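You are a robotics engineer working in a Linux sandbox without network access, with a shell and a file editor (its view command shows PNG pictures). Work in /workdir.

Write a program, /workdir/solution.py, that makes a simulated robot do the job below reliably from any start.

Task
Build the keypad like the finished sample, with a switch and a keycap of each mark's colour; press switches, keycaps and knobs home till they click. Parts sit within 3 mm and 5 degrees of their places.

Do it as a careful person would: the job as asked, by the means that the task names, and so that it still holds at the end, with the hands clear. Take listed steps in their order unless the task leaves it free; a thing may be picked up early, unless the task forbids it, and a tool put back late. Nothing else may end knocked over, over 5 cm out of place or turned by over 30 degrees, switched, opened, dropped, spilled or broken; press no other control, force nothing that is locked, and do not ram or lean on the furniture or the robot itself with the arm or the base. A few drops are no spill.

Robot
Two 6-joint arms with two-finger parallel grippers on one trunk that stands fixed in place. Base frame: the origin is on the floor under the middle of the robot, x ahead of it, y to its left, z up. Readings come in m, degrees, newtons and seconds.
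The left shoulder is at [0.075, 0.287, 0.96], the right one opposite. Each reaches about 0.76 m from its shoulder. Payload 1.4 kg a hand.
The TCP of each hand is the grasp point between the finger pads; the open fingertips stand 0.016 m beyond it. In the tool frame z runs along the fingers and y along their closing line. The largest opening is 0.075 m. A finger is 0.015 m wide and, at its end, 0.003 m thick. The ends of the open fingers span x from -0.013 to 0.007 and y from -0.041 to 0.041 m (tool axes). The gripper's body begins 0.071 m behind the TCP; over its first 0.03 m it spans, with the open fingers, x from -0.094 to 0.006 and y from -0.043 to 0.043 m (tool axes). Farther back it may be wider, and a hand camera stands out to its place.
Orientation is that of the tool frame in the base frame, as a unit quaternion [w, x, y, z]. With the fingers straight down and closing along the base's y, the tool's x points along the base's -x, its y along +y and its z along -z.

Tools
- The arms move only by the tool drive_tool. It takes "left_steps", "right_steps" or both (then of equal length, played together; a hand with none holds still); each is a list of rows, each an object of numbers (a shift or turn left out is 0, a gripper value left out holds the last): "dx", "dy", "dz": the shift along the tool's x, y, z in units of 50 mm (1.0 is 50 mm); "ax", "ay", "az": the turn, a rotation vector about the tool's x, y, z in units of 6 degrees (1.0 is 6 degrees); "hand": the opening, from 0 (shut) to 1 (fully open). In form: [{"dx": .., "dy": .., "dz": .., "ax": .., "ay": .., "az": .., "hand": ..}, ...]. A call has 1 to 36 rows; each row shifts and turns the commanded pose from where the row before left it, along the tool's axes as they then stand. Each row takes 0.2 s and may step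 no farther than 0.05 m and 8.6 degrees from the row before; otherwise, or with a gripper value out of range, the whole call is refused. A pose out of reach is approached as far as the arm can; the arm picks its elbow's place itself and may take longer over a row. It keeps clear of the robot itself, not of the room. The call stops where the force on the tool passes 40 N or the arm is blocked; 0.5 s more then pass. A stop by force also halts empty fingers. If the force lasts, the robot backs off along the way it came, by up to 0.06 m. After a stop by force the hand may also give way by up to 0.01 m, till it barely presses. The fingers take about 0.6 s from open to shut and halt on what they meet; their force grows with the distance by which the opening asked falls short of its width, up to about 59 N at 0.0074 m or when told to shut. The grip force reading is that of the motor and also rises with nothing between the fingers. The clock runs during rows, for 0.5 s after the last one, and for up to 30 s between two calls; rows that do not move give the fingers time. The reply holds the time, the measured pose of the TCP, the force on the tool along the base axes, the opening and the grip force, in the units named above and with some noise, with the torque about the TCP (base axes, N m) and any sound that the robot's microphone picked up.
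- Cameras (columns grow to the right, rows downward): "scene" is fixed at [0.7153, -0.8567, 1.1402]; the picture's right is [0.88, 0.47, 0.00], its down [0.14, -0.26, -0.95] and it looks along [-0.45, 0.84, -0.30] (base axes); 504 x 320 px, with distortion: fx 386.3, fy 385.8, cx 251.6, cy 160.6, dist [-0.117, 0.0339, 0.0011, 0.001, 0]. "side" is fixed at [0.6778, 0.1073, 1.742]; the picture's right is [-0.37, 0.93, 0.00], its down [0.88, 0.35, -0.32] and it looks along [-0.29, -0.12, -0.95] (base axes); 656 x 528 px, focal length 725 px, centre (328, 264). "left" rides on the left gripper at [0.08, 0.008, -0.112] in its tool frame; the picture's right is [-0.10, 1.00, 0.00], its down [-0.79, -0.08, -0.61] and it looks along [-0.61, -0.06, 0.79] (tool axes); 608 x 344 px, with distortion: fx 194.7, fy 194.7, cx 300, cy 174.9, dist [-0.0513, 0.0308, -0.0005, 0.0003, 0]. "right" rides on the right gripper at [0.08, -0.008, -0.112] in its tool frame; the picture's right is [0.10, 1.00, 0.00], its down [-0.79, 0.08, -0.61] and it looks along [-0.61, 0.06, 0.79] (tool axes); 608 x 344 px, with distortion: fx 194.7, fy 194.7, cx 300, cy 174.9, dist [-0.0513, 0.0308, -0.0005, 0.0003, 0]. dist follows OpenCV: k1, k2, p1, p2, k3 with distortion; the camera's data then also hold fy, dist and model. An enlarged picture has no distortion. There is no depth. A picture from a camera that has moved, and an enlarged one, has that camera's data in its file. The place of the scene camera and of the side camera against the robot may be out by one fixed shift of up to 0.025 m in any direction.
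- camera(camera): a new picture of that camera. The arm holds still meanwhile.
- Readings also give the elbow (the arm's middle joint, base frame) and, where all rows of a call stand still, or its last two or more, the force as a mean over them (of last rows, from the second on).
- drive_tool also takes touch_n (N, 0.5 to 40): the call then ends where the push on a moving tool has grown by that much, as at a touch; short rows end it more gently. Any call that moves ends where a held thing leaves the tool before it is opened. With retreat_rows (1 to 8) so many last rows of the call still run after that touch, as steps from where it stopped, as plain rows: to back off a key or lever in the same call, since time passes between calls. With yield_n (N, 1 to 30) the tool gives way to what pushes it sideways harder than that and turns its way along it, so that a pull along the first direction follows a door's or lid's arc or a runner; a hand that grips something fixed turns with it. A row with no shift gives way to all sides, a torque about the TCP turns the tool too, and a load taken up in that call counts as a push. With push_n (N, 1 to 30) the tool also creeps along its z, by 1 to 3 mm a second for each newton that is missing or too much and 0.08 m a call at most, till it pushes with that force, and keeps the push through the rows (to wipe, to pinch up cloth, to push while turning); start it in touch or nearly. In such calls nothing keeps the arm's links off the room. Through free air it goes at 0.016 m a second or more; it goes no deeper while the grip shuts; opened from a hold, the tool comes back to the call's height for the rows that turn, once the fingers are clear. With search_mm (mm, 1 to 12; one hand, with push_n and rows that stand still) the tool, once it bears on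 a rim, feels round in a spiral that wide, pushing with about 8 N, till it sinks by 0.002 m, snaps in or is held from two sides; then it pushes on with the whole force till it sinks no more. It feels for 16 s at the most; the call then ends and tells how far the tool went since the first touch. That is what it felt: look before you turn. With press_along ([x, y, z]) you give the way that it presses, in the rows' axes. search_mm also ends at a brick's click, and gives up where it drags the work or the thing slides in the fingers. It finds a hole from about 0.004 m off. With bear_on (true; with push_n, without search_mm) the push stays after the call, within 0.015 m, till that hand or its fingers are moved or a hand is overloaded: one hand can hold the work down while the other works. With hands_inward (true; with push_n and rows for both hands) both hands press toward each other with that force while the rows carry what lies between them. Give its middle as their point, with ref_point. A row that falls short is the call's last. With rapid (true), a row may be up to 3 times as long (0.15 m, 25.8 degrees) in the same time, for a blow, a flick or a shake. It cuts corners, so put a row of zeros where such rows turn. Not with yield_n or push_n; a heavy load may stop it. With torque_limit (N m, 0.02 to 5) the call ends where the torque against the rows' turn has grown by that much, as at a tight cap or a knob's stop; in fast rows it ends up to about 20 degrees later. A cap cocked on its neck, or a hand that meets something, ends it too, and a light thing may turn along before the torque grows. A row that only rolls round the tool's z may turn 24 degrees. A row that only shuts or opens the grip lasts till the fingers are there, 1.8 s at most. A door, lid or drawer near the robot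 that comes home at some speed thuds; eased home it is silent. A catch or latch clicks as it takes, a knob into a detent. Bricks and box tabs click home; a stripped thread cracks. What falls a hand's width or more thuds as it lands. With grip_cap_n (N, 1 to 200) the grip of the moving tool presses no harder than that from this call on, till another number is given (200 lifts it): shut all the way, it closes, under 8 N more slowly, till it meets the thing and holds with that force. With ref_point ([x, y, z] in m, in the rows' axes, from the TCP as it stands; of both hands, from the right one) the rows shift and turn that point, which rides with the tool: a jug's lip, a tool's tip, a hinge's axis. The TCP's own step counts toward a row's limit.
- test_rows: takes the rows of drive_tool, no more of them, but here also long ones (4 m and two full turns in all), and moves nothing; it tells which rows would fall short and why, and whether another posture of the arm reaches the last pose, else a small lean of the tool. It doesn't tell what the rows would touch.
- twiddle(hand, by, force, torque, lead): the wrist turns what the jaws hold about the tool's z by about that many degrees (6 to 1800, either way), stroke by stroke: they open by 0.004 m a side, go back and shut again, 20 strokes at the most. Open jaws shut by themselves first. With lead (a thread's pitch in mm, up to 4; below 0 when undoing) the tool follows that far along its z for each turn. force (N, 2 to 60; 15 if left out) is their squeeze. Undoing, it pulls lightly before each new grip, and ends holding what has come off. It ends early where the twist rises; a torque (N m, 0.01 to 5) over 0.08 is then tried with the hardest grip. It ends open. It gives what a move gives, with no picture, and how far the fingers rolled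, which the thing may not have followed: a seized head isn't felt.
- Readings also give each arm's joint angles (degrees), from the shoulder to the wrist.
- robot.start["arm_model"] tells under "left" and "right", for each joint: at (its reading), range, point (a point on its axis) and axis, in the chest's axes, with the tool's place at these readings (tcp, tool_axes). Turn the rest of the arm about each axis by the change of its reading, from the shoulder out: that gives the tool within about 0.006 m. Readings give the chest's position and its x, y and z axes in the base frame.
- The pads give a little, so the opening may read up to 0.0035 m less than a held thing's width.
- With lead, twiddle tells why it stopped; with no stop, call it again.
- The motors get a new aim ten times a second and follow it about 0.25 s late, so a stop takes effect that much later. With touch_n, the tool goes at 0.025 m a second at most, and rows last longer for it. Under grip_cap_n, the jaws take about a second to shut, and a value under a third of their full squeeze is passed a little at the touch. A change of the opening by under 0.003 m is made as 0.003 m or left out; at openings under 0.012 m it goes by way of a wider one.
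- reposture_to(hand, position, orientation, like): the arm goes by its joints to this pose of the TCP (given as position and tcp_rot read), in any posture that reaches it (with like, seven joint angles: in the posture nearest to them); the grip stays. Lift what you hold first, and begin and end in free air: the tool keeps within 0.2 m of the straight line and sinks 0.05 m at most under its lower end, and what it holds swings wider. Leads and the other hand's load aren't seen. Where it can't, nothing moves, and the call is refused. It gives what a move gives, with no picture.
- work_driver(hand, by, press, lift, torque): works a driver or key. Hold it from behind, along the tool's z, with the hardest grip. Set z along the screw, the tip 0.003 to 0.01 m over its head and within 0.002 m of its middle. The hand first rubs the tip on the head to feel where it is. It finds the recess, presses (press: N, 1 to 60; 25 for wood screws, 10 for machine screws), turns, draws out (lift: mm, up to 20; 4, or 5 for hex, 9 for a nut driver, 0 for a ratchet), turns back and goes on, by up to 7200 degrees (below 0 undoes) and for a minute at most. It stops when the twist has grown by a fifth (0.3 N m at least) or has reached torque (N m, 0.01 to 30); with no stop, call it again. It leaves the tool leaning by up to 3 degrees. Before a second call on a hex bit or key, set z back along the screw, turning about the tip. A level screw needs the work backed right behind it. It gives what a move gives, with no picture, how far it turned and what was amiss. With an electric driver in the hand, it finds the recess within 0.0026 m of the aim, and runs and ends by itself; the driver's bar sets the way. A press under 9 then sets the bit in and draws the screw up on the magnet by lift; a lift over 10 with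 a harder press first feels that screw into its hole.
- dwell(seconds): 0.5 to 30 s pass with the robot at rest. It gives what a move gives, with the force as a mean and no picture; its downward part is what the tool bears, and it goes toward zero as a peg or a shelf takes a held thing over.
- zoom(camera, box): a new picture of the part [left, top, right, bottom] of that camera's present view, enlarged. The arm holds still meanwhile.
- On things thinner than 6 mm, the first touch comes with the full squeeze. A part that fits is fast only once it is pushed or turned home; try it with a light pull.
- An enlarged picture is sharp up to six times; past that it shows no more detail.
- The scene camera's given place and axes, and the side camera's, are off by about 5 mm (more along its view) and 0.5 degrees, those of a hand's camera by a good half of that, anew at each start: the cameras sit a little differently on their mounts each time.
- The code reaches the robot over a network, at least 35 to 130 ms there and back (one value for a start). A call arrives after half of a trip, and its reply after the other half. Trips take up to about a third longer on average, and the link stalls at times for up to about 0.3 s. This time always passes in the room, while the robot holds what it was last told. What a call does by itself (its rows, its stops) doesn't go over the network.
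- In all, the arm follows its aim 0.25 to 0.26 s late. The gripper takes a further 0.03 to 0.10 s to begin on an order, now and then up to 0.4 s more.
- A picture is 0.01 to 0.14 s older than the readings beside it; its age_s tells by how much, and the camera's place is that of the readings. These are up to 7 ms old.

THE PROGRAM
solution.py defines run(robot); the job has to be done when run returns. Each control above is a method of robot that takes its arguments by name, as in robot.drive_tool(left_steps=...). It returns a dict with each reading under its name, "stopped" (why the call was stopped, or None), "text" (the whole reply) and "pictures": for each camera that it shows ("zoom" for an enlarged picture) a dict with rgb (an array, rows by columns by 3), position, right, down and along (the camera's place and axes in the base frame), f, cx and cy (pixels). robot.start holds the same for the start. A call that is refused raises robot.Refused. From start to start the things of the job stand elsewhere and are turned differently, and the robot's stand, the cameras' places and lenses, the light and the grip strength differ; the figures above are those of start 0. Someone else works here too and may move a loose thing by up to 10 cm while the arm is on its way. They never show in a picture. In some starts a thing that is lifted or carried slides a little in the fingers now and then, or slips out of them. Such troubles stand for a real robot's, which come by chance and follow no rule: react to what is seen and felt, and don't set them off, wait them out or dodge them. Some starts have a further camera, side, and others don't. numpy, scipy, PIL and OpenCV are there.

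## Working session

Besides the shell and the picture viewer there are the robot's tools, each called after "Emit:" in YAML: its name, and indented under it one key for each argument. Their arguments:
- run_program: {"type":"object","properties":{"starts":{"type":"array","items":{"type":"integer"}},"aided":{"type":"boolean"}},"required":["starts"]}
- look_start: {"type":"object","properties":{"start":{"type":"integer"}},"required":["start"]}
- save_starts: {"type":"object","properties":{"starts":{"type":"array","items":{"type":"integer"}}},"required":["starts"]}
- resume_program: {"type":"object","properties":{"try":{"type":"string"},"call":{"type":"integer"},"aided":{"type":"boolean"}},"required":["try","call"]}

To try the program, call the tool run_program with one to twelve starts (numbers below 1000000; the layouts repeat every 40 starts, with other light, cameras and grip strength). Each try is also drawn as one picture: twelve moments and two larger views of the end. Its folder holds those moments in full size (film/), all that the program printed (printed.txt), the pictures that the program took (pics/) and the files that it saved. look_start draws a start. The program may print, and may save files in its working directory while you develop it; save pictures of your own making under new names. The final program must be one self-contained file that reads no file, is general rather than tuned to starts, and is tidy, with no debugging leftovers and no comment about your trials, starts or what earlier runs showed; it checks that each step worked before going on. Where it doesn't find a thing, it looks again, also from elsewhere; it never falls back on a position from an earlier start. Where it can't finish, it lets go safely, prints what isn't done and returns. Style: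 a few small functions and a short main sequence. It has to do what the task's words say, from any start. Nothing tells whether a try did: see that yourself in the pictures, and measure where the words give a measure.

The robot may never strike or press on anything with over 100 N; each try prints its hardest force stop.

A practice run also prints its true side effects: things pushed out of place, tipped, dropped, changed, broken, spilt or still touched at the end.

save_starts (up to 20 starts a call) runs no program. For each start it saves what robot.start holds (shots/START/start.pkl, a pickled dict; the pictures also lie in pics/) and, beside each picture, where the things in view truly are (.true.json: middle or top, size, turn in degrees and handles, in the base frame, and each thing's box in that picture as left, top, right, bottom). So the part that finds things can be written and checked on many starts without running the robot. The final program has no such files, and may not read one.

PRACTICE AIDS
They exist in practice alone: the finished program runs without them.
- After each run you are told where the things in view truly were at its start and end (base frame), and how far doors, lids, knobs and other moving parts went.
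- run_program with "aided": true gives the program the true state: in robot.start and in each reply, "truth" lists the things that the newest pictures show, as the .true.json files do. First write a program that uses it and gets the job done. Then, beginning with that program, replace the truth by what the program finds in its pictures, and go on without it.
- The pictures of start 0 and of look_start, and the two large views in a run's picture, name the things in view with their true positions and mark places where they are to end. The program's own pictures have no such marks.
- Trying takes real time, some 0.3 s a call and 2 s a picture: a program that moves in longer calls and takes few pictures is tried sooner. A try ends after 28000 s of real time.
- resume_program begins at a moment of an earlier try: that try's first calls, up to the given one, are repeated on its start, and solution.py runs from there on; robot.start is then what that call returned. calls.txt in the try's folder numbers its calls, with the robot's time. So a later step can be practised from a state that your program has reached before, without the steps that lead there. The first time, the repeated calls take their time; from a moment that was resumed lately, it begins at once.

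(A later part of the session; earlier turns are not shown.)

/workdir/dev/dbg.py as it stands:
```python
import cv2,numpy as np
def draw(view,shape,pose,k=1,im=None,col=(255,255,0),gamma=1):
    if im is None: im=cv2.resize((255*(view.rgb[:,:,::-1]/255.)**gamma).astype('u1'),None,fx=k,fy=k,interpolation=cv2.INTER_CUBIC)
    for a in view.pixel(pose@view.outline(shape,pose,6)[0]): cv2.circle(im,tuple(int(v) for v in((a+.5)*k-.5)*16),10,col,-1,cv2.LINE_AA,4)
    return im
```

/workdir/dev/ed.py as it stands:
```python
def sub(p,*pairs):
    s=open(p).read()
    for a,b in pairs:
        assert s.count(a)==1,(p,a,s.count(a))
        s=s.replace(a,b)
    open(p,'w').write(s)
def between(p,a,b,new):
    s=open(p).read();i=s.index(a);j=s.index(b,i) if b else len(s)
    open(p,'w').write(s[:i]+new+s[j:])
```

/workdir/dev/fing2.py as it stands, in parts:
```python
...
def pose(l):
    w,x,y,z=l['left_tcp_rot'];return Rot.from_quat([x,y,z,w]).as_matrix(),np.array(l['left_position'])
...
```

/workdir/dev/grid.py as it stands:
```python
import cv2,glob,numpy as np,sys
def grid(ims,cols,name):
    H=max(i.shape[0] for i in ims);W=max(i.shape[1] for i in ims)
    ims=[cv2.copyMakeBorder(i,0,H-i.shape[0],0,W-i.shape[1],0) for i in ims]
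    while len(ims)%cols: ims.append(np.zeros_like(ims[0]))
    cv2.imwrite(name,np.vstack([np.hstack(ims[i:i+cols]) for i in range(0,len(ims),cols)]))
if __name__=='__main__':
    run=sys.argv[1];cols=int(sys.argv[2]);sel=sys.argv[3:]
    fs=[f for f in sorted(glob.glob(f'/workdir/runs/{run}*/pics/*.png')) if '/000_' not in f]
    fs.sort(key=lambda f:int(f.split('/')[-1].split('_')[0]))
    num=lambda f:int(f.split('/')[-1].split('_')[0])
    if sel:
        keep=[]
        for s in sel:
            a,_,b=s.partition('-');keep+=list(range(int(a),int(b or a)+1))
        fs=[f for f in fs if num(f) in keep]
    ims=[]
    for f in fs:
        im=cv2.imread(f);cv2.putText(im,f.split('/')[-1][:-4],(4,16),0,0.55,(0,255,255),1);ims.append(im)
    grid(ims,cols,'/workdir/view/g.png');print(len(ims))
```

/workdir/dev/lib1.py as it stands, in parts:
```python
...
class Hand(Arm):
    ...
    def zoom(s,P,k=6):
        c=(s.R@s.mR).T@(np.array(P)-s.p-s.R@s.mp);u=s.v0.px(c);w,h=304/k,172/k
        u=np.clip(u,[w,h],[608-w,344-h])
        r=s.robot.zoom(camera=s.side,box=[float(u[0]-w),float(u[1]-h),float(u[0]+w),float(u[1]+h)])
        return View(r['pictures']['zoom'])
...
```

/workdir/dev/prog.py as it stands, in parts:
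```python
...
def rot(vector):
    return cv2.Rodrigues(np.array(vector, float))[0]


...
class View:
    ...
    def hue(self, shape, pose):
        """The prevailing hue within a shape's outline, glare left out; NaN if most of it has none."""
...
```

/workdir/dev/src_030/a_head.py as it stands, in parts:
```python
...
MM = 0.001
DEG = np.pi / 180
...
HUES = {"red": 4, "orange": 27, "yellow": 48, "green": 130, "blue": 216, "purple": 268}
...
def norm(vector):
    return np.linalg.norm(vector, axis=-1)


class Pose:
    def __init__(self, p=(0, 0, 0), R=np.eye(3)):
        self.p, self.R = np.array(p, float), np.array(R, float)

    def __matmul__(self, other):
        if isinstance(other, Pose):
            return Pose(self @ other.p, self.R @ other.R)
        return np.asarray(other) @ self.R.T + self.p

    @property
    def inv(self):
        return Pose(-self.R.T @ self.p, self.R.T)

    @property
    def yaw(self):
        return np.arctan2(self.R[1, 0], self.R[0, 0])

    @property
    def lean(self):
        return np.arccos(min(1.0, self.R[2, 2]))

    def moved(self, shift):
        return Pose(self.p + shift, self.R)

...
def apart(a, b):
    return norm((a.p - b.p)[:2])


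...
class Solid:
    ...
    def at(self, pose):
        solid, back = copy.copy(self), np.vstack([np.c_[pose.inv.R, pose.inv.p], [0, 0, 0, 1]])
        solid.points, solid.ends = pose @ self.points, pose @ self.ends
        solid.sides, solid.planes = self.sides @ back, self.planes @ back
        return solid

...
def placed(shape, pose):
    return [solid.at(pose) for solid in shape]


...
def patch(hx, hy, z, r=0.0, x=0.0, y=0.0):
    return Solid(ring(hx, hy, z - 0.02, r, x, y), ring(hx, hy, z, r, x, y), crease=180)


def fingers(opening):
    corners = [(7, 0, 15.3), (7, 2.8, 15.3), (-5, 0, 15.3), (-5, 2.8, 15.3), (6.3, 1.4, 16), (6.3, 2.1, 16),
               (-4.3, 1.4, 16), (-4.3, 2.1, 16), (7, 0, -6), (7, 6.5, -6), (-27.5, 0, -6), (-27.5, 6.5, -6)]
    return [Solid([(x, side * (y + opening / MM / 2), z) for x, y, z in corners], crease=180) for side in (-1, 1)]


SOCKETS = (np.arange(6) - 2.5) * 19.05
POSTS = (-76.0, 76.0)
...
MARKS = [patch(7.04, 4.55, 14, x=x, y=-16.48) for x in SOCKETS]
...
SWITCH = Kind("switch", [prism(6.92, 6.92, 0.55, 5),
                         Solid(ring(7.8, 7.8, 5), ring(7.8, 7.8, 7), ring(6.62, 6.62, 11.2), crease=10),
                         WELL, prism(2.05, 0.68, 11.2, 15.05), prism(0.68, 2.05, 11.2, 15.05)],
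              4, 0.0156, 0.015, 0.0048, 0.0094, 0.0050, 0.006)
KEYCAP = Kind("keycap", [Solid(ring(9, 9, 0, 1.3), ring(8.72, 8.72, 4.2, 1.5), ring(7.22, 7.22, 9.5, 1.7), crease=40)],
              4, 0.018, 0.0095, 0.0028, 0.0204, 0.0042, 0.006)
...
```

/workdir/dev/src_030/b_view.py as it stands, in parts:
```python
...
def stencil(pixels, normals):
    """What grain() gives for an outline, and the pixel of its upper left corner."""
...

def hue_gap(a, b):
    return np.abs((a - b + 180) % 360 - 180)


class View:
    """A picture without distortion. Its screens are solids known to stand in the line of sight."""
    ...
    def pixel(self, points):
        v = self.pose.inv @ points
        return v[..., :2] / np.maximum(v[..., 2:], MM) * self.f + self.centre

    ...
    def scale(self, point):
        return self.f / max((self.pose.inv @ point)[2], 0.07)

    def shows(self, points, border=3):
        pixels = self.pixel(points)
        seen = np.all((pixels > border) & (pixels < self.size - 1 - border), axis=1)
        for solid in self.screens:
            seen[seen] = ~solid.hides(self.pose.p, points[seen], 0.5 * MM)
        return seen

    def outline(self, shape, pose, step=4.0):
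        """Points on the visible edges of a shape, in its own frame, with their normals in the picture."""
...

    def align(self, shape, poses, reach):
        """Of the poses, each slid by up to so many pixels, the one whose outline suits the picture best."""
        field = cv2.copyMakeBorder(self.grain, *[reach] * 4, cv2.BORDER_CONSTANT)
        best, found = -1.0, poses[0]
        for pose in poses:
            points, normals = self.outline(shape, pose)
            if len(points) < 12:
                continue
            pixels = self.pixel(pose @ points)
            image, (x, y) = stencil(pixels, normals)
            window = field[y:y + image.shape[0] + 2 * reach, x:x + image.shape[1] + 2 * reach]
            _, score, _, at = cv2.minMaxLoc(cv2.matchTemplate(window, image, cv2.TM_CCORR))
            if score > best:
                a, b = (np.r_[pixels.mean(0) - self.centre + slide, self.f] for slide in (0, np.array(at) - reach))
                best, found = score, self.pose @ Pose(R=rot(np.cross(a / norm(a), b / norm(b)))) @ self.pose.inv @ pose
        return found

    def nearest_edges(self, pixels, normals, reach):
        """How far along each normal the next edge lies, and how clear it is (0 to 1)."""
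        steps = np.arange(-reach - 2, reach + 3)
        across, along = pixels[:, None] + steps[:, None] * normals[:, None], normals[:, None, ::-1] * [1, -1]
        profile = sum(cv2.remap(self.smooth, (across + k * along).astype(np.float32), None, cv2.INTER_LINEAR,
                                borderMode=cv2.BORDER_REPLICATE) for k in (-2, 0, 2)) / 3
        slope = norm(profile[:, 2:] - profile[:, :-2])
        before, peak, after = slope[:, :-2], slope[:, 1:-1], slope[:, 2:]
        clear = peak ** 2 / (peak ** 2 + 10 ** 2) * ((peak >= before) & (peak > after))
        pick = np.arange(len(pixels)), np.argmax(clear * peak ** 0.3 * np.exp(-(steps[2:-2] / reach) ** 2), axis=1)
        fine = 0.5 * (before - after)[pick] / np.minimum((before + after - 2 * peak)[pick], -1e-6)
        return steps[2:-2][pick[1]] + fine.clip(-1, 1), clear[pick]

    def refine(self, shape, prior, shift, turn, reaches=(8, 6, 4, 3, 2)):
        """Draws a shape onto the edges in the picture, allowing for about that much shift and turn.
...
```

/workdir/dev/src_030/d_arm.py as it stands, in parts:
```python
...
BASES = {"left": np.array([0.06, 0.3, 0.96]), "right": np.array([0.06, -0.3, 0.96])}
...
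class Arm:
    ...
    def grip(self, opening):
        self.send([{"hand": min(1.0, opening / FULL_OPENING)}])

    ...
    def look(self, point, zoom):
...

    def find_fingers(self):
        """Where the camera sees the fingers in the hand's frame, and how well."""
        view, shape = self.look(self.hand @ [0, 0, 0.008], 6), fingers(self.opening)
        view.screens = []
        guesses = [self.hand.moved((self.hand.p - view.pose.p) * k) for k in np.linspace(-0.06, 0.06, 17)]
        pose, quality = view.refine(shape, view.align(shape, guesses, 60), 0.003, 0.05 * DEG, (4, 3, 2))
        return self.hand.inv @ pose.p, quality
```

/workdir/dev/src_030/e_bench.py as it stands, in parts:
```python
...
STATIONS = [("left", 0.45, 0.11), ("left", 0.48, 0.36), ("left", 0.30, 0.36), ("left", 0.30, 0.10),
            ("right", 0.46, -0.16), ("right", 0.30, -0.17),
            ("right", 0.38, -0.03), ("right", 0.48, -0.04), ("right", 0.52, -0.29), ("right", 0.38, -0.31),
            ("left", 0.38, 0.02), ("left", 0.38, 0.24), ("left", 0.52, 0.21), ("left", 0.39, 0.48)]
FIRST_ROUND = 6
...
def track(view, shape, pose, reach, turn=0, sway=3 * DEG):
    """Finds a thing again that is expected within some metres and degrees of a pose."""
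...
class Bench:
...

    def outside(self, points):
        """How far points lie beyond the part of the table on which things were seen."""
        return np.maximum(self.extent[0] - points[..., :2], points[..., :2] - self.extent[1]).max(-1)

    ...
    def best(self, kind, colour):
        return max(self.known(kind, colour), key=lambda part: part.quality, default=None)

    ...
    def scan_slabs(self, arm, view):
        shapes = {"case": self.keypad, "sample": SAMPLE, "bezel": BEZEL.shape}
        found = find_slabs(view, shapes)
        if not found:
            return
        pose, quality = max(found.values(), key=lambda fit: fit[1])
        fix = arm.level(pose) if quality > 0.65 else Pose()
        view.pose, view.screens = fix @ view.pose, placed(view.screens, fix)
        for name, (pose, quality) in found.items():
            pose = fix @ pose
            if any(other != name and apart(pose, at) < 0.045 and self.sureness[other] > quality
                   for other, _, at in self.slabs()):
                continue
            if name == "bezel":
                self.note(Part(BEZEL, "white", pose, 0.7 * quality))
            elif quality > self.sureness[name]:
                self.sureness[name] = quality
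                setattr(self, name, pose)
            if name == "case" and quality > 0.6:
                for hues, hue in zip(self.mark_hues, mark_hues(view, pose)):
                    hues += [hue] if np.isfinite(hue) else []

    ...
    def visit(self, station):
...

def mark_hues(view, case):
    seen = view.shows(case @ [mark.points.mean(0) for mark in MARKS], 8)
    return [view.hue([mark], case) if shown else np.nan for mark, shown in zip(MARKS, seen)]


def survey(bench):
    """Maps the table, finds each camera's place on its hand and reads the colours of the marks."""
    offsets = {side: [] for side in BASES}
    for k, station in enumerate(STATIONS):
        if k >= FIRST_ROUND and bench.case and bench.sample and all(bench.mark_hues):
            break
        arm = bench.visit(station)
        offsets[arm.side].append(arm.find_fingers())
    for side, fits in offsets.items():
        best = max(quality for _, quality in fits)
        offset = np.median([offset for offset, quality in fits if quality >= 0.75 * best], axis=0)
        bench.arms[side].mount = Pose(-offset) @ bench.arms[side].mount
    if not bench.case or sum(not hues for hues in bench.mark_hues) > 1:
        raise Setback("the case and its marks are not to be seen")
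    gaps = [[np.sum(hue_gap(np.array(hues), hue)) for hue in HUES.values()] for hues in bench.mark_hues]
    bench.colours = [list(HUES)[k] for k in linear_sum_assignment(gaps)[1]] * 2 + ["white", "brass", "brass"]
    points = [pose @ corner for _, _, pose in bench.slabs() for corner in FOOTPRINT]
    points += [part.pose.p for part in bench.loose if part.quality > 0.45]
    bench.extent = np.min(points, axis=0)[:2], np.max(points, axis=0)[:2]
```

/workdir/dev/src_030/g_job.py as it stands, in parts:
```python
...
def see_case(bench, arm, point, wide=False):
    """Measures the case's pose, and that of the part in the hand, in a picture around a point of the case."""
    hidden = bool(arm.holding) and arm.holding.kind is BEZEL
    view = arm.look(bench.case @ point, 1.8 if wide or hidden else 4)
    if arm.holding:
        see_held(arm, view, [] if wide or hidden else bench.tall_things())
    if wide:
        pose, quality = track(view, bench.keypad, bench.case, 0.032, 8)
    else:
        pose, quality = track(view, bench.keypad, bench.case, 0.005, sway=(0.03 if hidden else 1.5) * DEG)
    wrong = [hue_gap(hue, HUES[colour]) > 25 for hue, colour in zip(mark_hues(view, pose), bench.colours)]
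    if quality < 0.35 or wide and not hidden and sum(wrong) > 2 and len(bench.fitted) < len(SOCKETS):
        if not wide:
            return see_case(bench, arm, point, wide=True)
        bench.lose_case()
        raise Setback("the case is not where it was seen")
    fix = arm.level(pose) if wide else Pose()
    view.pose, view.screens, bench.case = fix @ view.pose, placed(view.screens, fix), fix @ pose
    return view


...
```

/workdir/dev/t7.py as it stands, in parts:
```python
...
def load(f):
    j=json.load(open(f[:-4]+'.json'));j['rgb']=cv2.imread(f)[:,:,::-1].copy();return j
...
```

Emit:
run_program:
  starts: [2019,2039,2013,2020,2004,1059]

```text
start 2019: the program ran to its end; ended at 32 s after 30 calls; force stops 0; side effects: none; picture: runs/032_start2019/film.png
truly, at the start (base frame, m): keypad case middle [0.52, 0.12, 0.768], turned -90.0 degrees; keypad bezel middle [0.387, 0.187, 0.754], turned -95.0 degrees; green key switch middle [0.455, 0.118, 0.758], turned -176.0 degrees; green keycap middle [0.465, -0.135, 0.755], turned -75.0 degrees; red key switch middle [0.419, 0.451, 0.758], turned 33.0 degrees; red keycap middle [0.436, 0.028, 0.755], turned 177.0 degrees; blue key switch middle [0.451, 0.248, 0.758], turned 47.0 degrees; blue keycap middle [0.479, -0.005, 0.755], turned -128.0 degrees; yellow key switch middle [0.405, 0.352, 0.758], turned 91.0 degrees; yellow keycap middle [0.458, 0.193, 0.755], turned 134.0 degrees; purple key switch middle [0.37, 0.316, 0.758], turned 60.0 degrees; purple keycap middle [0.366, -0.005, 0.755], turned 129.0 degrees; orange key switch middle [0.582, 0.15, 0.758], turned 100.0 degrees; orange keycap middle [0.434, -0.058, 0.755], turned -102.0 degrees; brass knob middle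 [0.58, 0.11, 0.758], turned 72.0 degrees; brass knob middle [0.402, -0.103, 0.758], turned 52.0 degrees
truly, at the end (base frame, m): keypad case middle [0.52, 0.12, 0.768], turned -90.0 degrees; keypad bezel middle [0.387, 0.187, 0.754], turned -95.0 degrees; green key switch middle [0.455, 0.118, 0.758], turned -176.0 degrees; green keycap middle [0.465, -0.135, 0.755], turned -75.0 degrees; red key switch middle [0.419, 0.451, 0.758], turned 33.0 degrees; red keycap middle [0.436, 0.028, 0.755], turned 177.0 degrees; blue key switch middle [0.451, 0.248, 0.758], turned 47.0 degrees; blue keycap middle [0.479, -0.005, 0.755], turned -128.0 degrees; yellow key switch middle [0.405, 0.352, 0.758], turned 91.0 degrees; yellow keycap middle [0.458, 0.193, 0.755], turned 134.0 degrees; purple key switch middle [0.37, 0.316, 0.758], turned 60.0 degrees; purple keycap middle [0.366, -0.005, 0.755], turned 129.0 degrees; orange key switch middle [0.582, 0.15, 0.758], turned 100.0 degrees; orange keycap middle [0.434, -0.058, 0.755], turned -102.0 degrees; brass knob middle [0.58, 0.11, 0.758], turned 72.0 degrees; brass knob middle [0.402, -0.103, 0.758], turned 52.0 degrees

start 2039: the program ran to its end; ended at 29 s after 30 calls; force stops 0; side effects: none; picture: runs/032_start2039/film.png
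truly, at the start (base frame, m): keypad case middle [0.561, 0.081, 0.768], turned -89.0 degrees; keypad bezel middle [0.472, 0.05, 0.754], turned -77.0 degrees; green key switch middle [0.613, 0.17, 0.758], turned -174.0 degrees; green keycap middle [0.43, 0.063, 0.755], turned 64.0 degrees; red key switch middle [0.406, 0.426, 0.758], turned -106.0 degrees; red keycap middle [0.384, 0.118, 0.755], turned -8.0 degrees; blue key switch middle [0.49, 0.195, 0.758], turned 10.0 degrees; blue keycap middle [0.391, -0.078, 0.755], turned -145.0 degrees; yellow key switch middle [0.437, 0.298, 0.758], turned 69.0 degrees; yellow keycap middle [0.627, 0.076, 0.755], turned 156.0 degrees; purple key switch middle [0.448, 0.398, 0.758], turned -9.0 degrees; purple keycap middle [0.542, -0.152, 0.755], turned -33.0 degrees; orange key switch middle [0.41, 0.172, 0.758], turned -70.0 degrees; orange keycap middle [0.502, -0.105, 0.755], turned 39.0 degrees; brass knob middle [0.629, -0.049, 0.758], turned -72.0 degrees; brass knob middle [0.49, -0.215, 0.758], turned 72.0 degrees
truly, at the end (base frame, m): keypad case middle [0.561, 0.081, 0.768], turned -89.0 degrees; keypad bezel middle [0.472, 0.05, 0.754], turned -77.0 degrees; green key switch middle [0.613, 0.17, 0.758], turned -174.0 degrees; green keycap middle [0.43, 0.063, 0.755], turned 64.0 degrees; red key switch middle [0.406, 0.426, 0.758], turned -106.0 degrees; red keycap middle [0.384, 0.118, 0.755], turned -8.0 degrees; blue key switch middle [0.49, 0.195, 0.758], turned 10.0 degrees; blue keycap middle [0.391, -0.078, 0.755], turned -145.0 degrees; yellow key switch middle [0.437, 0.298, 0.758], turned 69.0 degrees; yellow keycap middle [0.627, 0.076, 0.755], turned 156.0 degrees; purple key switch middle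 [0.448, 0.398, 0.758], turned -9.0 degrees; purple keycap middle [0.542, -0.152, 0.755], turned -33.0 degrees; orange key switch middle [0.41, 0.172, 0.758], turned -70.0 degrees; orange keycap middle [0.502, -0.105, 0.755], turned 39.0 degrees; brass knob middle [0.629, -0.049, 0.758], turned -72.0 degrees; brass knob middle [0.49, -0.215, 0.758], turned 72.0 degrees

start 2013: the program ran to its end; ended at 31 s after 30 calls; force stops 0; side effects: none; picture: runs/032_start2013/film.png
truly, at the start (base frame, m): keypad case middle [0.52, -0.03, 0.768], turned -90.0 degrees; keypad bezel middle [0.42, -0.052, 0.754], turned -110.0 degrees; green key switch middle [0.439, 0.151, 0.758], turned -2.0 degrees; green keycap middle [0.57, -0.226, 0.755], turned -131.0 degrees; red key switch middle [0.398, 0.123, 0.758], turned 70.0 degrees; red keycap middle [0.361, 0.133, 0.755], turned -81.0 degrees; blue key switch middle [0.429, 0.243, 0.758], turned -125.0 degrees; blue keycap middle [0.413, 0.081, 0.755], turned -10.0 degrees; yellow key switch middle [0.367, 0.172, 0.758], turned -119.0 degrees; yellow keycap middle [0.556, -0.183, 0.755], turned 9.0 degrees; purple key switch middle [0.417, 0.308, 0.758], turned -8.0 degrees; purple keycap middle [0.589, -0.297, 0.755], turned -171.0 degrees; orange key switch middle [0.347, 0.261, 0.758], turned -171.0 degrees; orange keycap middle [0.429, -0.187, 0.755], turned 175.0 degrees; brass knob middle [0.345, -0.177, 0.758], turned -11.0 degrees; brass knob middle [0.579, -0.038, 0.758], turned 128.0 degrees
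truly, at the end (base frame, m): keypad case middle [0.52, -0.03, 0.768], turned -90.0 degrees; keypad bezel middle [0.42, -0.052, 0.754], turned -110.0 degrees; green key switch middle [0.439, 0.151, 0.758], turned -2.0 degrees; green keycap middle [0.57, -0.226, 0.755], turned -131.0 degrees; red key switch middle [0.398, 0.123, 0.758], turned 70.0 degrees; red keycap middle [0.361, 0.133, 0.755], turned -81.0 degrees; blue key switch middle [0.429, 0.243, 0.758], turned -125.0 degrees; blue keycap middle [0.413, 0.081, 0.755], turned -10.0 degrees; yellow key switch middle [0.367, 0.172, 0.758], turned -119.0 degrees; yellow keycap middle [0.556, -0.183, 0.755], turned 9.0 degrees; purple key switch middle [0.417, 0.308, 0.758], turned -8.0 degrees; purple keycap middle [0.589, -0.297, 0.755], turned -171.0 degrees; orange key switch middle [0.347, 0.261, 0.758], turned -171.0 degrees; orange keycap middle [0.429, -0.187, 0.755], turned 175.0 degrees; brass knob middle [0.345, -0.177, 0.758], turned -11.0 degrees; brass knob middle [0.579, -0.038, 0.758], turned 128.0 degrees

start 2020: the program ran to its end; ended at 30 s after 30 calls; force stops 0; side effects: none; picture: runs/032_start2020/film.png
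truly, at the start (base frame, m): keypad case middle [0.573, 0.05, 0.768], turned -88.0 degrees; keypad bezel middle [0.455, 0.02, 0.754], turned -90.0 degrees; green key switch middle [0.49, 0.253, 0.758], turned 66.0 degrees; green keycap middle [0.557, -0.176, 0.755], turned 177.0 degrees; red key switch middle [0.575, -0.094, 0.758], turned -135.0 degrees; red keycap middle [0.593, -0.214, 0.755], turned 139.0 degrees; blue key switch middle [0.631, 0.066, 0.758], turned 25.0 degrees; blue keycap middle [0.471, -0.113, 0.755], turned -170.0 degrees; yellow key switch middle [0.458, 0.187, 0.758], turned -79.0 degrees; yellow keycap middle [0.421, -0.115, 0.755], turned -90.0 degrees; purple key switch middle [0.484, 0.29, 0.758], turned 106.0 degrees; purple keycap middle [0.515, -0.165, 0.755], turned -44.0 degrees; orange key switch middle [0.44, 0.149, 0.758], turned 75.0 degrees; orange keycap middle [0.414, 0.06, 0.755], turned -60.0 degrees; brass knob middle [0.394, 0.004, 0.758], turned 131.0 degrees; brass knob middle [0.566, -0.258, 0.758], turned 155.0 degrees
truly, at the end (base frame, m): keypad case middle [0.573, 0.05, 0.768], turned -88.0 degrees; keypad bezel middle [0.455, 0.02, 0.754], turned -90.0 degrees; green key switch middle [0.49, 0.253, 0.758], turned 66.0 degrees; green keycap middle [0.557, -0.176, 0.755], turned 177.0 degrees; red key switch middle [0.575, -0.094, 0.758], turned -135.0 degrees; red keycap middle [0.593, -0.214, 0.755], turned 139.0 degrees; blue key switch middle [0.631, 0.066, 0.758], turned 25.0 degrees; blue keycap middle [0.471, -0.113, 0.755], turned -170.0 degrees; yellow key switch middle [0.458, 0.187, 0.758], turned -79.0 degrees; yellow keycap middle [0.421, -0.115, 0.755], turned -90.0 degrees; purple key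 switch middle [0.484, 0.29, 0.758], turned 106.0 degrees; purple keycap middle [0.515, -0.165, 0.755], turned -44.0 degrees; orange key switch middle [0.44, 0.149, 0.758], turned 75.0 degrees; orange keycap middle [0.414, 0.06, 0.755], turned -60.0 degrees; brass knob middle [0.394, 0.004, 0.758], turned 131.0 degrees; brass knob middle [0.566, -0.258, 0.758], turned 155.0 degrees

start 2004: the program ran to its end; ended at 27 s after 30 calls; force stops 0; side effects: none; picture: runs/032_start2004/film.png
truly, at the start (base frame, m): keypad case middle [0.551, -0.08, 0.768], turned 105.0 degrees; keypad bezel middle [0.405, -0.03, 0.754], turned -90.0 degrees; green key switch middle [0.451, 0.106, 0.758], turned 25.0 degrees; green keycap middle [0.465, -0.066, 0.755], turned 23.0 degrees; red key switch middle [0.497, 0.052, 0.758], turned 148.0 degrees; red keycap middle [0.453, -0.26, 0.755], turned 89.0 degrees; blue key switch middle [0.396, 0.318, 0.758], turned -46.0 degrees; blue keycap middle [0.456, -0.154, 0.755], turned 89.0 degrees; yellow key switch middle [0.365, 0.196, 0.758], turned 173.0 degrees; yellow keycap middle [0.362, 0.126, 0.755], turned -38.0 degrees; purple key switch middle [0.356, -0.107, 0.758], turned 169.0 degrees; purple keycap middle [0.574, -0.25, 0.755], turned -93.0 degrees; orange key switch middle [0.4, 0.209, 0.758], turned -78.0 degrees; orange keycap middle [0.443, -0.3, 0.755], turned -30.0 degrees; brass knob middle [0.414, -0.153, 0.758], turned -7.0 degrees; brass knob middle [0.393, -0.296, 0.758], turned -172.0 degrees
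truly, at the end (base frame, m): keypad case middle [0.551, -0.08, 0.768], turned 105.0 degrees; keypad bezel middle [0.405, -0.03, 0.754], turned -90.0 degrees; green key switch middle [0.451, 0.106, 0.758], turned 25.0 degrees; green keycap middle [0.465, -0.066, 0.755], turned 23.0 degrees; red key switch middle [0.497, 0.052, 0.758], turned 148.0 degrees; red keycap middle [0.453, -0.26, 0.755], turned 89.0 degrees; blue key switch middle [0.396, 0.318, 0.758], turned -46.0 degrees; blue keycap middle [0.456, -0.154, 0.755], turned 89.0 degrees; yellow key switch middle [0.365, 0.196, 0.758], turned 173.0 degrees; yellow keycap middle [0.362, 0.126, 0.755], turned -38.0 degrees; purple key switch middle [0.356, -0.107, 0.758], turned 169.0 degrees; purple keycap middle [0.574, -0.25, 0.755], turned -93.0 degrees; orange key switch middle [0.4, 0.209, 0.758], turned -78.0 degrees; orange keycap middle [0.443, -0.3, 0.755], turned -30.0 degrees; brass knob middle [0.414, -0.153, 0.758], turned -7.0 degrees; brass knob middle [0.393, -0.296, 0.758], turned -172.0 degrees

start 1059: the program ran to its end; ended at 29 s after 30 calls; force stops 0; side effects: none; picture: runs/032_start1059/film.png
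truly, at the start (base frame, m): keypad case middle [0.52, 0.12, 0.768], turned -90.0 degrees; keypad bezel middle [0.387, 0.187, 0.754], turned -95.0 degrees; green key switch middle [0.455, 0.118, 0.758], turned -176.0 degrees; green keycap middle [0.465, -0.135, 0.755], turned -75.0 degrees; red key switch middle [0.419, 0.451, 0.758], turned 33.0 degrees; red keycap middle [0.436, 0.028, 0.755], turned 177.0 degrees; blue key switch middle [0.451, 0.248, 0.758], turned 47.0 degrees; blue keycap middle [0.479, -0.005, 0.755], turned -128.0 degrees; yellow key switch middle [0.405, 0.352, 0.758], turned 91.0 degrees; yellow keycap middle [0.458, 0.193, 0.755], turned 134.0 degrees; purple key switch middle [0.37, 0.316, 0.758], turned 60.0 degrees; purple keycap middle [0.366, -0.005, 0.755], turned 129.0 degrees; orange key switch middle [0.582, 0.15, 0.758], turned 100.0 degrees; orange keycap middle [0.434, -0.058, 0.755], turned -102.0 degrees; brass knob middle [0.58, 0.11, 0.758], turned 72.0 degrees; brass knob middle [0.402, -0.103, 0.758], turned 52.0 degrees
truly, at the end (base frame, m): keypad case middle [0.52, 0.12, 0.768], turned -90.0 degrees; keypad bezel middle [0.387, 0.187, 0.754], turned -95.0 degrees; green key switch middle [0.455, 0.118, 0.758], turned -176.0 degrees; green keycap middle [0.465, -0.135, 0.755], turned -75.0 degrees; red key switch middle [0.419, 0.451, 0.758], turned 33.0 degrees; red keycap middle [0.436, 0.028, 0.755], turned 177.0 degrees; blue key switch middle [0.451, 0.248, 0.758], turned 47.0 degrees; blue keycap middle [0.479, -0.005, 0.755], turned -128.0 degrees; yellow key switch middle [0.405, 0.352, 0.758], turned 91.0 degrees; yellow keycap middle [0.458, 0.193, 0.755], turned 134.0 degrees; purple key switch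 middle [0.37, 0.316, 0.758], turned 60.0 degrees; purple keycap middle [0.366, -0.005, 0.755], turned 129.0 degrees; orange key switch middle [0.582, 0.15, 0.758], turned 100.0 degrees; orange keycap middle [0.434, -0.058, 0.755], turned -102.0 degrees; brass knob middle [0.58, 0.11, 0.758], turned 72.0 degrees; brass knob middle [0.402, -0.103, 0.758], turned 52.0 degrees
```

```bash
cd /workdir/dev; python3 - <<'EOF'
from ed import *
between('src/b_view.py','    def align(self','    def nearest_edges','''    def match(self, shape, pose, reach):
        """How well a shape's outline suits the picture when slid by up to so many pixels, and the outline's middle."""
        points, normals = self.outline(shape, pose)
        if len(points) < 12:
            return np.full((2 * reach + 1, 2 * reach + 1), -1.0), self.centre
        pixels, field = self.pixel(pose @ points), cv2.copyMakeBorder(self.grain, *[reach] * 4, cv2.BORDER_CONSTANT)
        image, (x, y) = stencil(pixels, normals)
        window = field[y:y + image.shape[0] + 2 * reach, x:x + image.shape[1] + 2 * reach]
        return cv2.matchTemplate(window, image, cv2.TM_CCORR), pixels.mean(0)

    def align(self, shape, poses, reach):
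        """Of the poses, each slid by up to so many pixels, the one whose outline suits the picture best."""
        scores, middles = zip(*(self.match(shape, pose, reach) for pose in poses))
        k, slide = best_slide(scores)
        a, b = (np.r_[middles[k] - self.centre + shift, self.f] for shift in (0, slide))
        return self.pose @ Pose(R=rot(np.cross(a / norm(a), b / norm(b)))) @ self.pose.inv @ poses[k]

''')
sub('src/b_view.py',('''def hue_gap(a, b):''','''def best_slide(scores):
    """Which of several maps of scores has the highest one, and how far from the map's middle (0 if none fits)."""
    k, row, column = np.unravel_index(np.argmax(scores), np.shape(scores))
    return k, (np.array([column, row]) - len(scores[k]) // 2) * (scores[k][row, column] > -1)


def hue_gap(a, b):'''))
EOF
sh mk.sh; cat > t10.py <<'EOF'
import sys,glob,pickle,numpy as np,cv2,prog as P
from dbg import draw
from grid import grid
np.set_printoptions(precision=1,suppress=True,linewidth=200)
def fit(shots):
    mount=shots[0][0].pose
    guesses=[P.Pose(-mount.p*k) for k in np.linspace(-0.08,0.08,33)]
    sc=[sum(v.match(s,g,60)[0] for v,s in shots) for g in guesses]
    k,slide=P.best_slide(sc)
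    g=guesses[k].moved(mount.R[:,:2]@slide/shots[0][0].scale(guesses[k].p+[0,0,.005]))
    fits=[v.refine(s,g,0.001,0.05*P.DEG,(3,2)) for v,s in shots]
    prof=np.array(sc).max((1,2))/len(shots)
    far=np.abs(np.arange(33)-k)>3
    return g,fits,prof.max(),prof[far].max()
ims=[]
for d in sorted(glob.glob('/workdir/runs/032*')):
    D=pickle.load(open(d+'/fing.pkl','rb'))
    for side in P.BASES:
        S=[(P.View(s,P.Pose(s['p'],s['R'])),P.fingers(s['opening'])) for s in D if s['side']==side]
        sight=-S[0][0].pose.p/P.norm(S[0][0].pose.p)
        one=[fit([s])[0].p@sight*1000 for s in S]
        st=[fit(S[i:i+3]) for i in (0,3)]
        g,fits,a,b=fit(S)
        print(d[-4:],side,'single',np.array(one),'station',[(round(x[0].p@sight*1000,1),round(x[2],2),round(x[3],2)) for x in st],'all',g.p*1000,round(g.p@sight*1000,1),round(a,2),round(b,2),'refined',np.array([f[0].p@sight*1000 for f in fits]),np.median([f[0].p for f in fits],0)*1000)
        if len(ims)<9 and side=='right': ims+=[draw(v,s,g,gamma=.6) for v,s in S[:3]]
grid(ims,3,'/workdir/view/g.png')
EOF
python3 t10.py | sed 's/np.float[0-9]*//g'
```

```text
1059 left single [0.7 0.  0.7 0.7 0.  0.7] station [((0.0), (0.36), (0.28)), ((0.7), (0.43), (0.33))] all [ 0.9 -3.6  0.4] 0.0 0.39 0.3 refined [ 0.5  0.4  0.1  0.6  0.3 -0. ] [ 1.  -3.7  0.9]
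1059 right single [-1.4 -2.1 -0.7 -1.4 -2.1 -1.4] station [((-1.4), (0.38), (0.3)), ((-1.4), (0.4), (0.32))] all [-0.2  2.  -2.1] -1.4 0.39 0.31 refined [-1.3 -1.9 -1.2 -1.2 -1.3 -1.4] [-0.3  1.9 -2. ]
2004 left single [-2.8 -3.5 -2.8 -2.8 -3.5 -4.1] station [((-2.8), (0.45), (0.34)), ((-3.5), (0.43), (0.3))] all [ 1.3  0.7 -2.4] -2.8 0.44 0.34 refined [-2.6 -2.9 -2.2 -2.9 -3.5 -3.3] [ 1.3  0.8 -2.6]
2004 right single [ 1.4 -0.  -0.   1.4 -0.   1.4] station [((0.7), (0.39), (0.33)), ((0.7), (0.42), (0.35))] all [-0.9 -2.7  0.4] 0.7 0.41 0.34 refined [1.  0.5 0.2 1.  0.4 0.7] [-0.5 -2.9  0.6]
2013 left single [-4.8 -4.8 -4.8 -4.8 -5.5 -4.8] station [((-4.8), (0.44), (0.31)), ((-4.8), (0.37), (0.28))] all [ 2.5  1.  -4.1] -4.8 0.4 0.29 refined [-4.8 -4.9 -4.8 -4.9 -5.  -5.2] [ 2.5  1.  -4.2]
2013 right single [-0.1  0.6  0.6 -0.1 -0.1  0.6] station [((0.6), (0.36), (0.29)), ((-0.1), (0.41), (0.32))] all [-1.8 -0.7 -0.5] 0.6 0.38 0.31 refined [0.1 0.5 0.6 0.5 0.6 0.6] [-1.8 -0.7 -0.5]
2019 left single [2.7 3.3 2.7 2.7 3.3 2.7] station [((2.7), (0.4), (0.31)), ((2.7), (0.47), (0.35))] all [-3.5  0.8  0.8] 2.7 0.44 0.33 refined [2.6 3.3 3.  2.4 3.1 2.5] [-3.5  0.8  1. ]
2019 right single [ 6.8 -4.3 -5.  -5.  -5.  -5. ] station [((-5.0), (0.31), (0.27)), ((-4.3), (0.34), (0.31))] all [-0.3  2.2 -6.5] -5.0 0.33 0.28 refined [-5.3 -4.8 -4.5 -5.  -4.3 -4.3] [-0.4  2.3 -6.2]
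2020 left single [-0.  -0.   0.7  0.7 -0.   0.7] station [((0.7), (0.42), (0.33)), ((0.7), (0.31), (0.24))] all [-0.7  1.2  0.4] 0.7 0.36 0.29 refined [0.4 0.2 0.7 0.5 0.3 1.3] [-0.6  1.2  0.2]
2020 right single [-3.4 -3.4 -3.4 -4.1 -4.1 -3.4] station [((-3.4), (0.37), (0.29)), ((-4.1), (0.36), (0.26))] all [ 3.1  2.1 -2.1] -3.4 0.37 0.29 refined [-3.5 -3.2 -2.9 -3.4 -3.2 -3.3] [ 3.1  2.1 -2. ]
2039 left single [-2.1 -2.1 -2.8 -2.1 -2.1 -4.2] station [((-2.1), (0.38), (0.28)), ((-2.1), (0.36), (0.27))] all [ 0.1  0.6 -2.5] -2.1 0.37 0.28 refined [-2.2 -2.  -2.7 -2.  -1.9 -3. ] [ 0.1  0.7 -2.5]
2039 right single [4.8 5.4 2.7 4.1 5.5 5.5] station [((4.8), (0.37), (0.32)), ((4.8), (0.35), (0.3))] all [-4.8 -3.7  2.7] 4.8 0.36 0.31 refined [4.6 4.7 3.7 4.6 4.6 3.7] [-4.5 -3.9  2.7]
```

View /workdir/view/g.png

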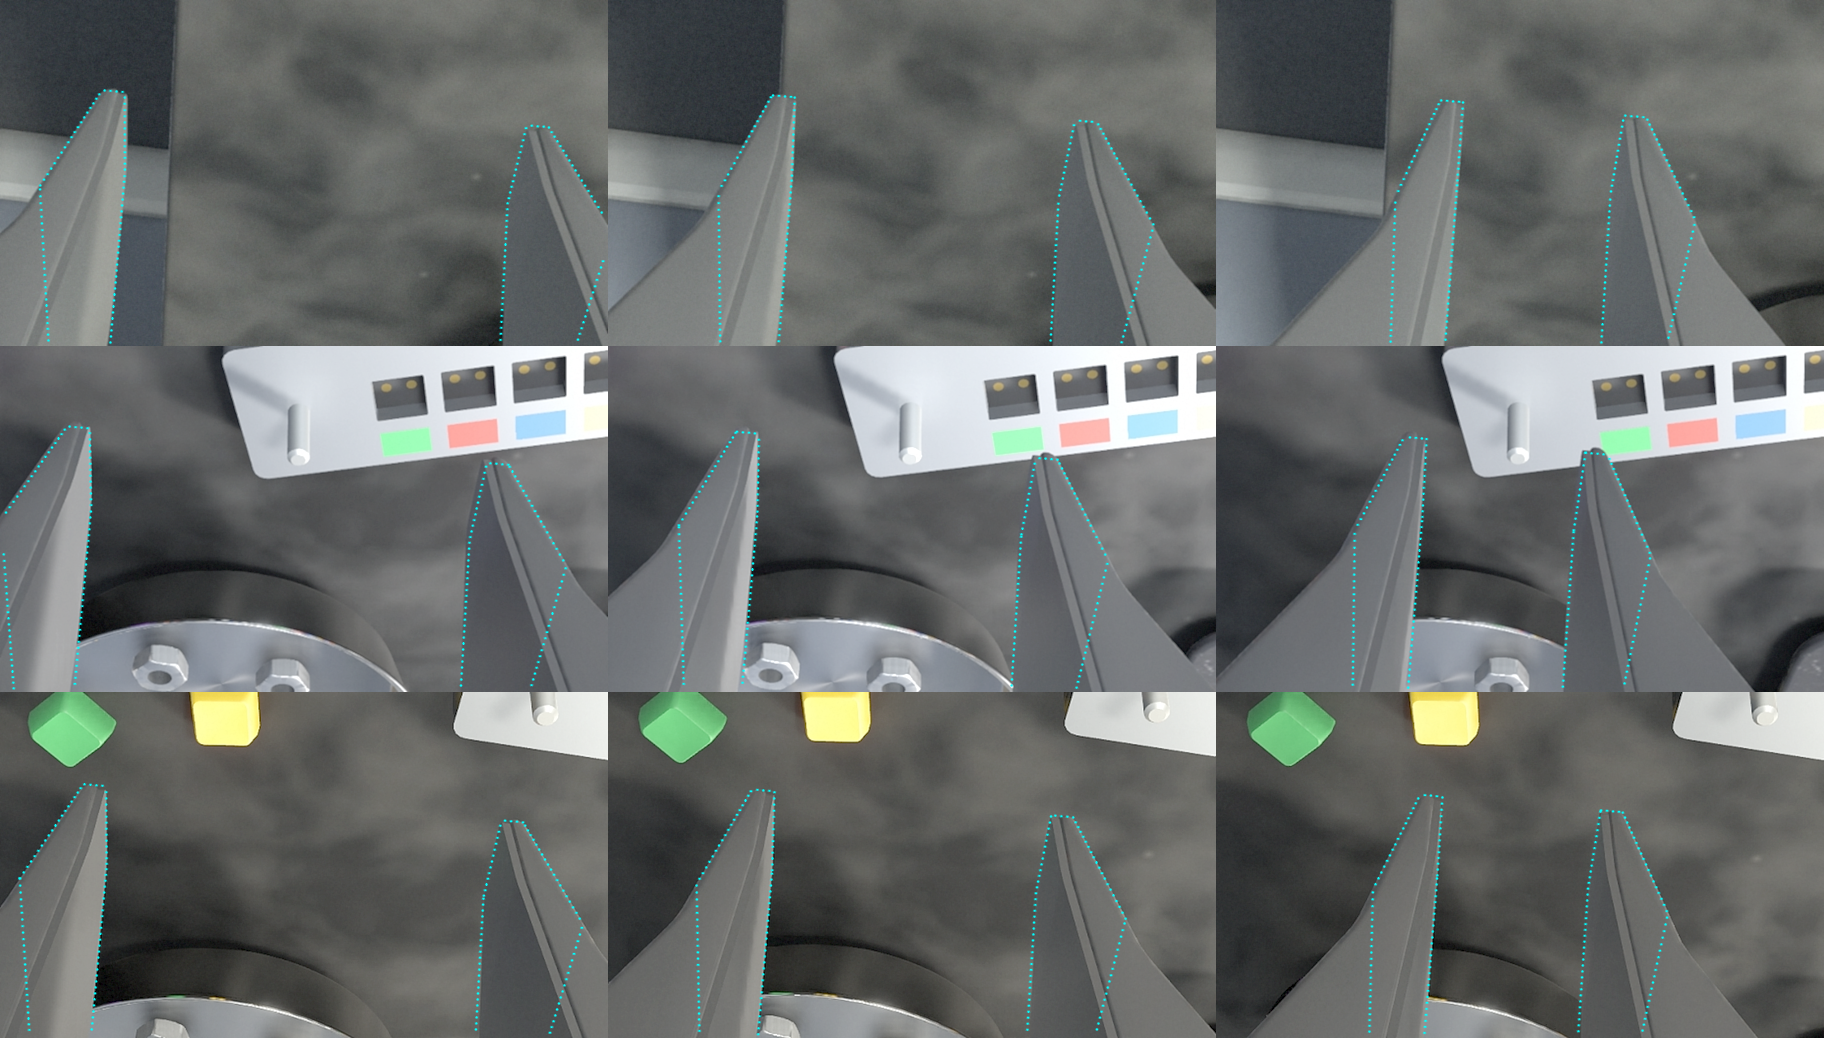

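```bash
cd /workdir/dev; python3 - <<'EOF'
from ed import *
between('src/d_arm.py','    def find_fingers',None,'''    def picture_fingers(self):
        """Pictures of the fingers at three openings, each with their shape, in the hand's frame."""
        shots = []
        for opening in (0.05, 0.035, 0.02):
            self.grip(opening)
            view = self.look(self.hand @ [0, 0, 0.008], 6)
            view.pose, view.screens = self.mount, []
            shots.append((view, fingers(self.opening)))
        return shots

    def place_camera(self, shots):
        """Corrects the camera's place on the hand by where it sees the fingers."""
        guesses = [Pose(self.mount.p * k) for k in np.linspace(-0.08, 0.08, 33)]
        k, slide = best_slide([sum(view.match(shape, guess, 60)[0] for view, shape in shots) for guess in guesses])
        guess = guesses[k].moved(self.mount.R[:, :2] @ slide / shots[0][0].scale(guesses[k].p))
        offsets = [view.refine(shape, guess, MM, 0.05 * DEG, (3, 2))[0].p for view, shape in shots]
        self.mount = self.mount.moved(-np.median(offsets, axis=0))


''')
between('src/e_bench.py','def mark_hues','    if not bench.case or sum(','''def patch_hues(view, case, patches):
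    seen = view.shows(case @ [solid.points.mean(0) for solid in patches], 8)
    return np.array([view.hue([solid], case) if shown else np.nan for solid, shown in zip(patches, seen)])


def survey(bench):
    """Maps the table, finds each camera's place on its hand and reads the colours of the marks."""
    shots = {side: [] for side in BASES}
    for k, station in enumerate(STATIONS):
        if k >= FIRST_ROUND and bench.case and bench.sample and all(bench.mark_hues):
            break
        arm = bench.visit(station)
        if len(shots[arm.side]) < 6:
            shots[arm.side] += arm.picture_fingers()
    for side, arm in bench.arms.items():
        arm.place_camera(shots[side])
''')
sub('src/e_bench.py',("zip(self.mark_hues, mark_hues(view, pose))","zip(self.mark_hues, patch_hues(view, pose, MARKS))"),
('''    def outside(self, points):''','''    def agreement(self, view, case):
        """How many of the keys' places show their own colour with the case at a pose, less those that show another."""
        tops = list(MARKS)
        for kind, pose in self.fitted:
            if kind in (SWITCH, KEYCAP):
                tops[np.abs(SOCKETS * MM - pose.p[0]).argmin()] = patch(6.5, 6.5, kind.face / MM).at(pose)
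        gaps = hue_gap(patch_hues(view, case, tops), [HUES[colour] for colour in self.colours[:len(tops)]])
        return np.sum(gaps < 15) - np.sum(gaps > 25)

    def track_case(self, view, reach, turn):
        """Finds the case again in a picture. As its keys are all alike in shape, their colours have a say."""
        pose, _ = track(view, self.keypad, self.case, reach, turn)
        guesses = [pose @ Pose((k * PITCH * MM, 0, 0)) for k in (0, -1, 1, -2, 2)]
        fits = [view.refine(self.keypad, guess, 0.01, 3 * DEG) for guess in guesses]
        return max(fits, key=lambda fit: fit[1] + 0.05 * self.agreement(view, fit[0]))

    def outside(self, points):'''))
sub('src/a_head.py',("SOCKETS = (np.arange(6) - 2.5) * 19.05","PITCH = 19.05\nSOCKETS = (np.arange(6) - 2.5) * PITCH"),
('''    @property
    def large(self):''','''    @property
    def face(self):
        """The height of the face that shows its colour from above."""
        return 0.0112 if self.name == "switch" else self.height

    @property
    def large(self):'''))
between('src/g_job.py','''    if wide:
        pose, quality = track(view, bench.keypad''','''        if not wide:
            return''','''    if wide:
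        pose, quality = bench.track_case(view, 0.032, 8)
    else:
        pose, quality = track(view, bench.keypad, bench.case, 0.005, sway=(0.03 if hidden else 1.5) * DEG)
    if quality < 0.35 or bench.agreement(view, pose) < -1:
''')
EOF
grep -n "mark_hues" src/*.py; sh mk.sh
```

```text
src/e_bench.py:45:        self.mark_hues = [[] for _ in MARKS]
src/e_bench.py:141:                for hues, hue in zip(self.mark_hues, patch_hues(view, pose, MARKS)):
src/e_bench.py:207:        if k >= FIRST_ROUND and bench.case and bench.sample and all(bench.mark_hues):
src/e_bench.py:214:    if not bench.case or sum(not hues for hues in bench.mark_hues) > 1:
src/e_bench.py:216:    gaps = [[np.sum(hue_gap(np.array(hues), hue)) for hue in HUES.values()] for hues in bench.mark_hues]
```

```bash
cd /workdir/dev; cat > replay.py <<'EOF'
import sys,glob,json,pickle,numpy as np,cv2,prog as P
from scipy.spatial.transform import Rotation
def jpose(j): return P.Pose(j['position'],Rotation.from_matrix(np.array([j['right'],j['down'],j['along']]).T).as_matrix())
def load(f):
    class U(pickle.Unpickler):
        def persistent_load(s,n): return getattr(P,n.upper())
    return U(open(f,'rb')).load()
def views(d):
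    """(call, bench, step, view) for each zoom after the first snapshot"""
    calls=[int(l.split()[0]) for l in open(d+'/calls.txt') if l.strip().endswith('zoom')]
    fs=sorted(glob.glob(d+'/pics/*zoom.json'),key=lambda f:int(f.split('/')[-1].split('_')[0]))
    st=sorted(int(f.split('/')[-1][:-4]) for f in glob.glob(d+'/st/*.pkl'))
    cur=None
    for c,f in zip(calls,fs):
        s=[k for k in st if k<c]
        if not s: continue
        if cur!=s[-1]: cur=s[-1];b,k=load(d+f'/st/{cur}.pkl')
        j=json.load(open(f));j['rgb']=cv2.imread(f[:-4]+'png')[:,:,::-1].copy()
        yield c,b,k,j,f
EOF
cat > t11.py <<'EOF'
from replay import *
from dbg import draw
from grid import grid
np.set_printoptions(precision=2,suppress=True,linewidth=200)
d=glob.glob('/workdir/runs/'+sys.argv[1]+'*')[0];ims=[]
for c,b,k,j,f in views(d):
    if not 340<j['f']<360: continue
    cam=jpose(j);best=None
    for a in b.arms.values():
        nom=P.Pose([.08,.008 if a.side=='left' else -.008,-.112],a.mount.R)
        hand=cam@nom.inv@a.skew
        if P.apart(hand,b.case)>0.14: continue
        v=P.View(j,hand@a.mount,P.placed(P.fingers(0.02),hand))
        pose,q=P.track(v,b.keypad,b.case,0.032,8)
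        if best is None or q>best[0]: best=q,v,pose
    if not best: continue
    q,v,pose=best
    fits=[v.refine(b.keypad,pose@P.Pose((n*.01905,0,0)),0.01,3*P.DEG) for n in (0,-1,1,-2,2)]
    A=[int(b.agreement(v,f[0])) for f in fits];Q=np.array([f[1] for f in fits])
    print(c,k,Q,A,np.argmax(Q+0.05*np.array(A)))
EOF
python3 t11.py 030_start2013
```

```text
86 0 [0.78 0.45 0.43 0.47 0.42] [2, -2, -1, -2, 0] 0
101 0 [0.83 0.63 0.7  0.56 0.64] [6, -5, -5, -3, -3] 0
142 1 [0.8  0.47 0.44 0.46 0.43] [2, -2, 0, -2, -1] 0
157 1 [0.82 0.56 0.64 0.51 0.56] [6, -5, -5, -3, -2] 0
197 2 [0.77 0.52 0.53 0.38 0.45] [4, -5, -2, -4, -1] 0
212 2 [0.81 0.57 0.63 0.46 0.52] [6, -5, -5, -3, -2] 0
254 3 [0.77 0.61 0.56 0.55 0.47] [6, -5, -4, -3, -1] 0
269 3 [0.78 0.56 0.61 0.47 0.51] [6, -5, -5, -3, -2] 0
313 4 [0.83 0.78 0.69 0.76 0.53] [6, -5, -4, -3, -2] 0
328 4 [0.79 0.57 0.63 0.48 0.54] [6, -5, -5, -3, -3] 0
368 5 [0.84 0.84 0.74 0.86 0.62] [4, -4, -4, -2, -3] 0
387 5 [0.8  0.62 0.65 0.54 0.56] [6, -5, -5, -3, -3] 0
410 6 [0.68 0.46 0.44 0.42 0.4 ] [0, -5, -5, -4, -3] 0
453 7 [0.62 0.38 0.38 0.36 0.42] [4, -5, -3, -3, -3] 0
501 8 [0.64 0.48 0.42 0.4  0.33] [2, -5, -3, -4, -1] 0
526 9 [0.7  0.55 0.52 0.55 0.42] [4, -4, -3, -3, -3] 0
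567 10 [0.73 0.66 0.6  0.58 0.54] [3, -4, -4, -2, -3] 0
594 11 [0.83 0.72 0.68 0.71 0.65] [5, -4, -4, -2, -3] 0
617 12 [0.51 0.47 0.4  0.48 0.33] [5, -5, -4, -3, -3] 0
619 12 [0.3  0.29 0.3  0.3  0.29] [0, 0, 0, 0, 0] 3
621 12 [0.35 0.27 0.26 0.21 0.34] [5, -4, -4, -3, -3] 0
628 12 [0.58 0.48 0.44 0.49 0.4 ] [6, -5, -5, -3, -3] 0
639 13 [0.68 0.37 0.44 0.3  0.49] [2, -5, -5, -1, -3] 0
681 14 [0.82 0.8  0.85 0.78 0.75] [-3, -1, 4, -1, -3] 2
```

```bash
cd /workdir/dev; cat >> t11.py <<'EOF'
    if A[0]<4 and q>0.5 and len(ims)<9:
        tops=list(P.MARKS)
        for kind,p in b.fitted:
            if kind in (P.SWITCH,P.KEYCAP): tops[np.abs(P.SOCKETS*P.MM-p.p[0]).argmin()]=P.patch(6.5,6.5,kind.face/P.MM).at(p)
        print('    ',P.patch_hues(v,pose,tops).round());ims.append(draw(v,tops,pose))
grid(ims,3,'/workdir/view/g.png')
EOF
python3 t11.py 030_start2013 | grep -B1 '^  '
```

```text
86 0 [0.78 0.45 0.43 0.47 0.42] [2, -2, -1, -2, 0] 0
     [132.   3.  nan  nan  nan  nan]
--
142 1 [0.8  0.47 0.44 0.46 0.43] [2, -2, 0, -2, -1] 0
     [132.   3.  nan  nan  nan  nan]
--
410 6 [0.68 0.46 0.44 0.42 0.4 ] [0, -5, -5, -4, -3] 0
     [131.   3. 186. 129. 131.  25.]
--
501 8 [0.64 0.48 0.42 0.4  0.33] [2, -5, -3, -4, -1] 0
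     [132.   3. 218. 217. 221.  28.]
--
567 10 [0.73 0.66 0.6  0.58 0.54] [3, -4, -4, -2, -3] 0
     [ nan   3. 217.  49. 269. 272.]
--
639 13 [0.68 0.37 0.44 0.3  0.49] [2, -5, -5, -1, -3] 0
     [ 39.  39. 217.  49. 270.  29.]
681 14 [0.82 0.8  0.85 0.78 0.75] [-3, -1, 4, -1, -3] 2
     [ nan  nan  nan 218.  49. 270.]
```

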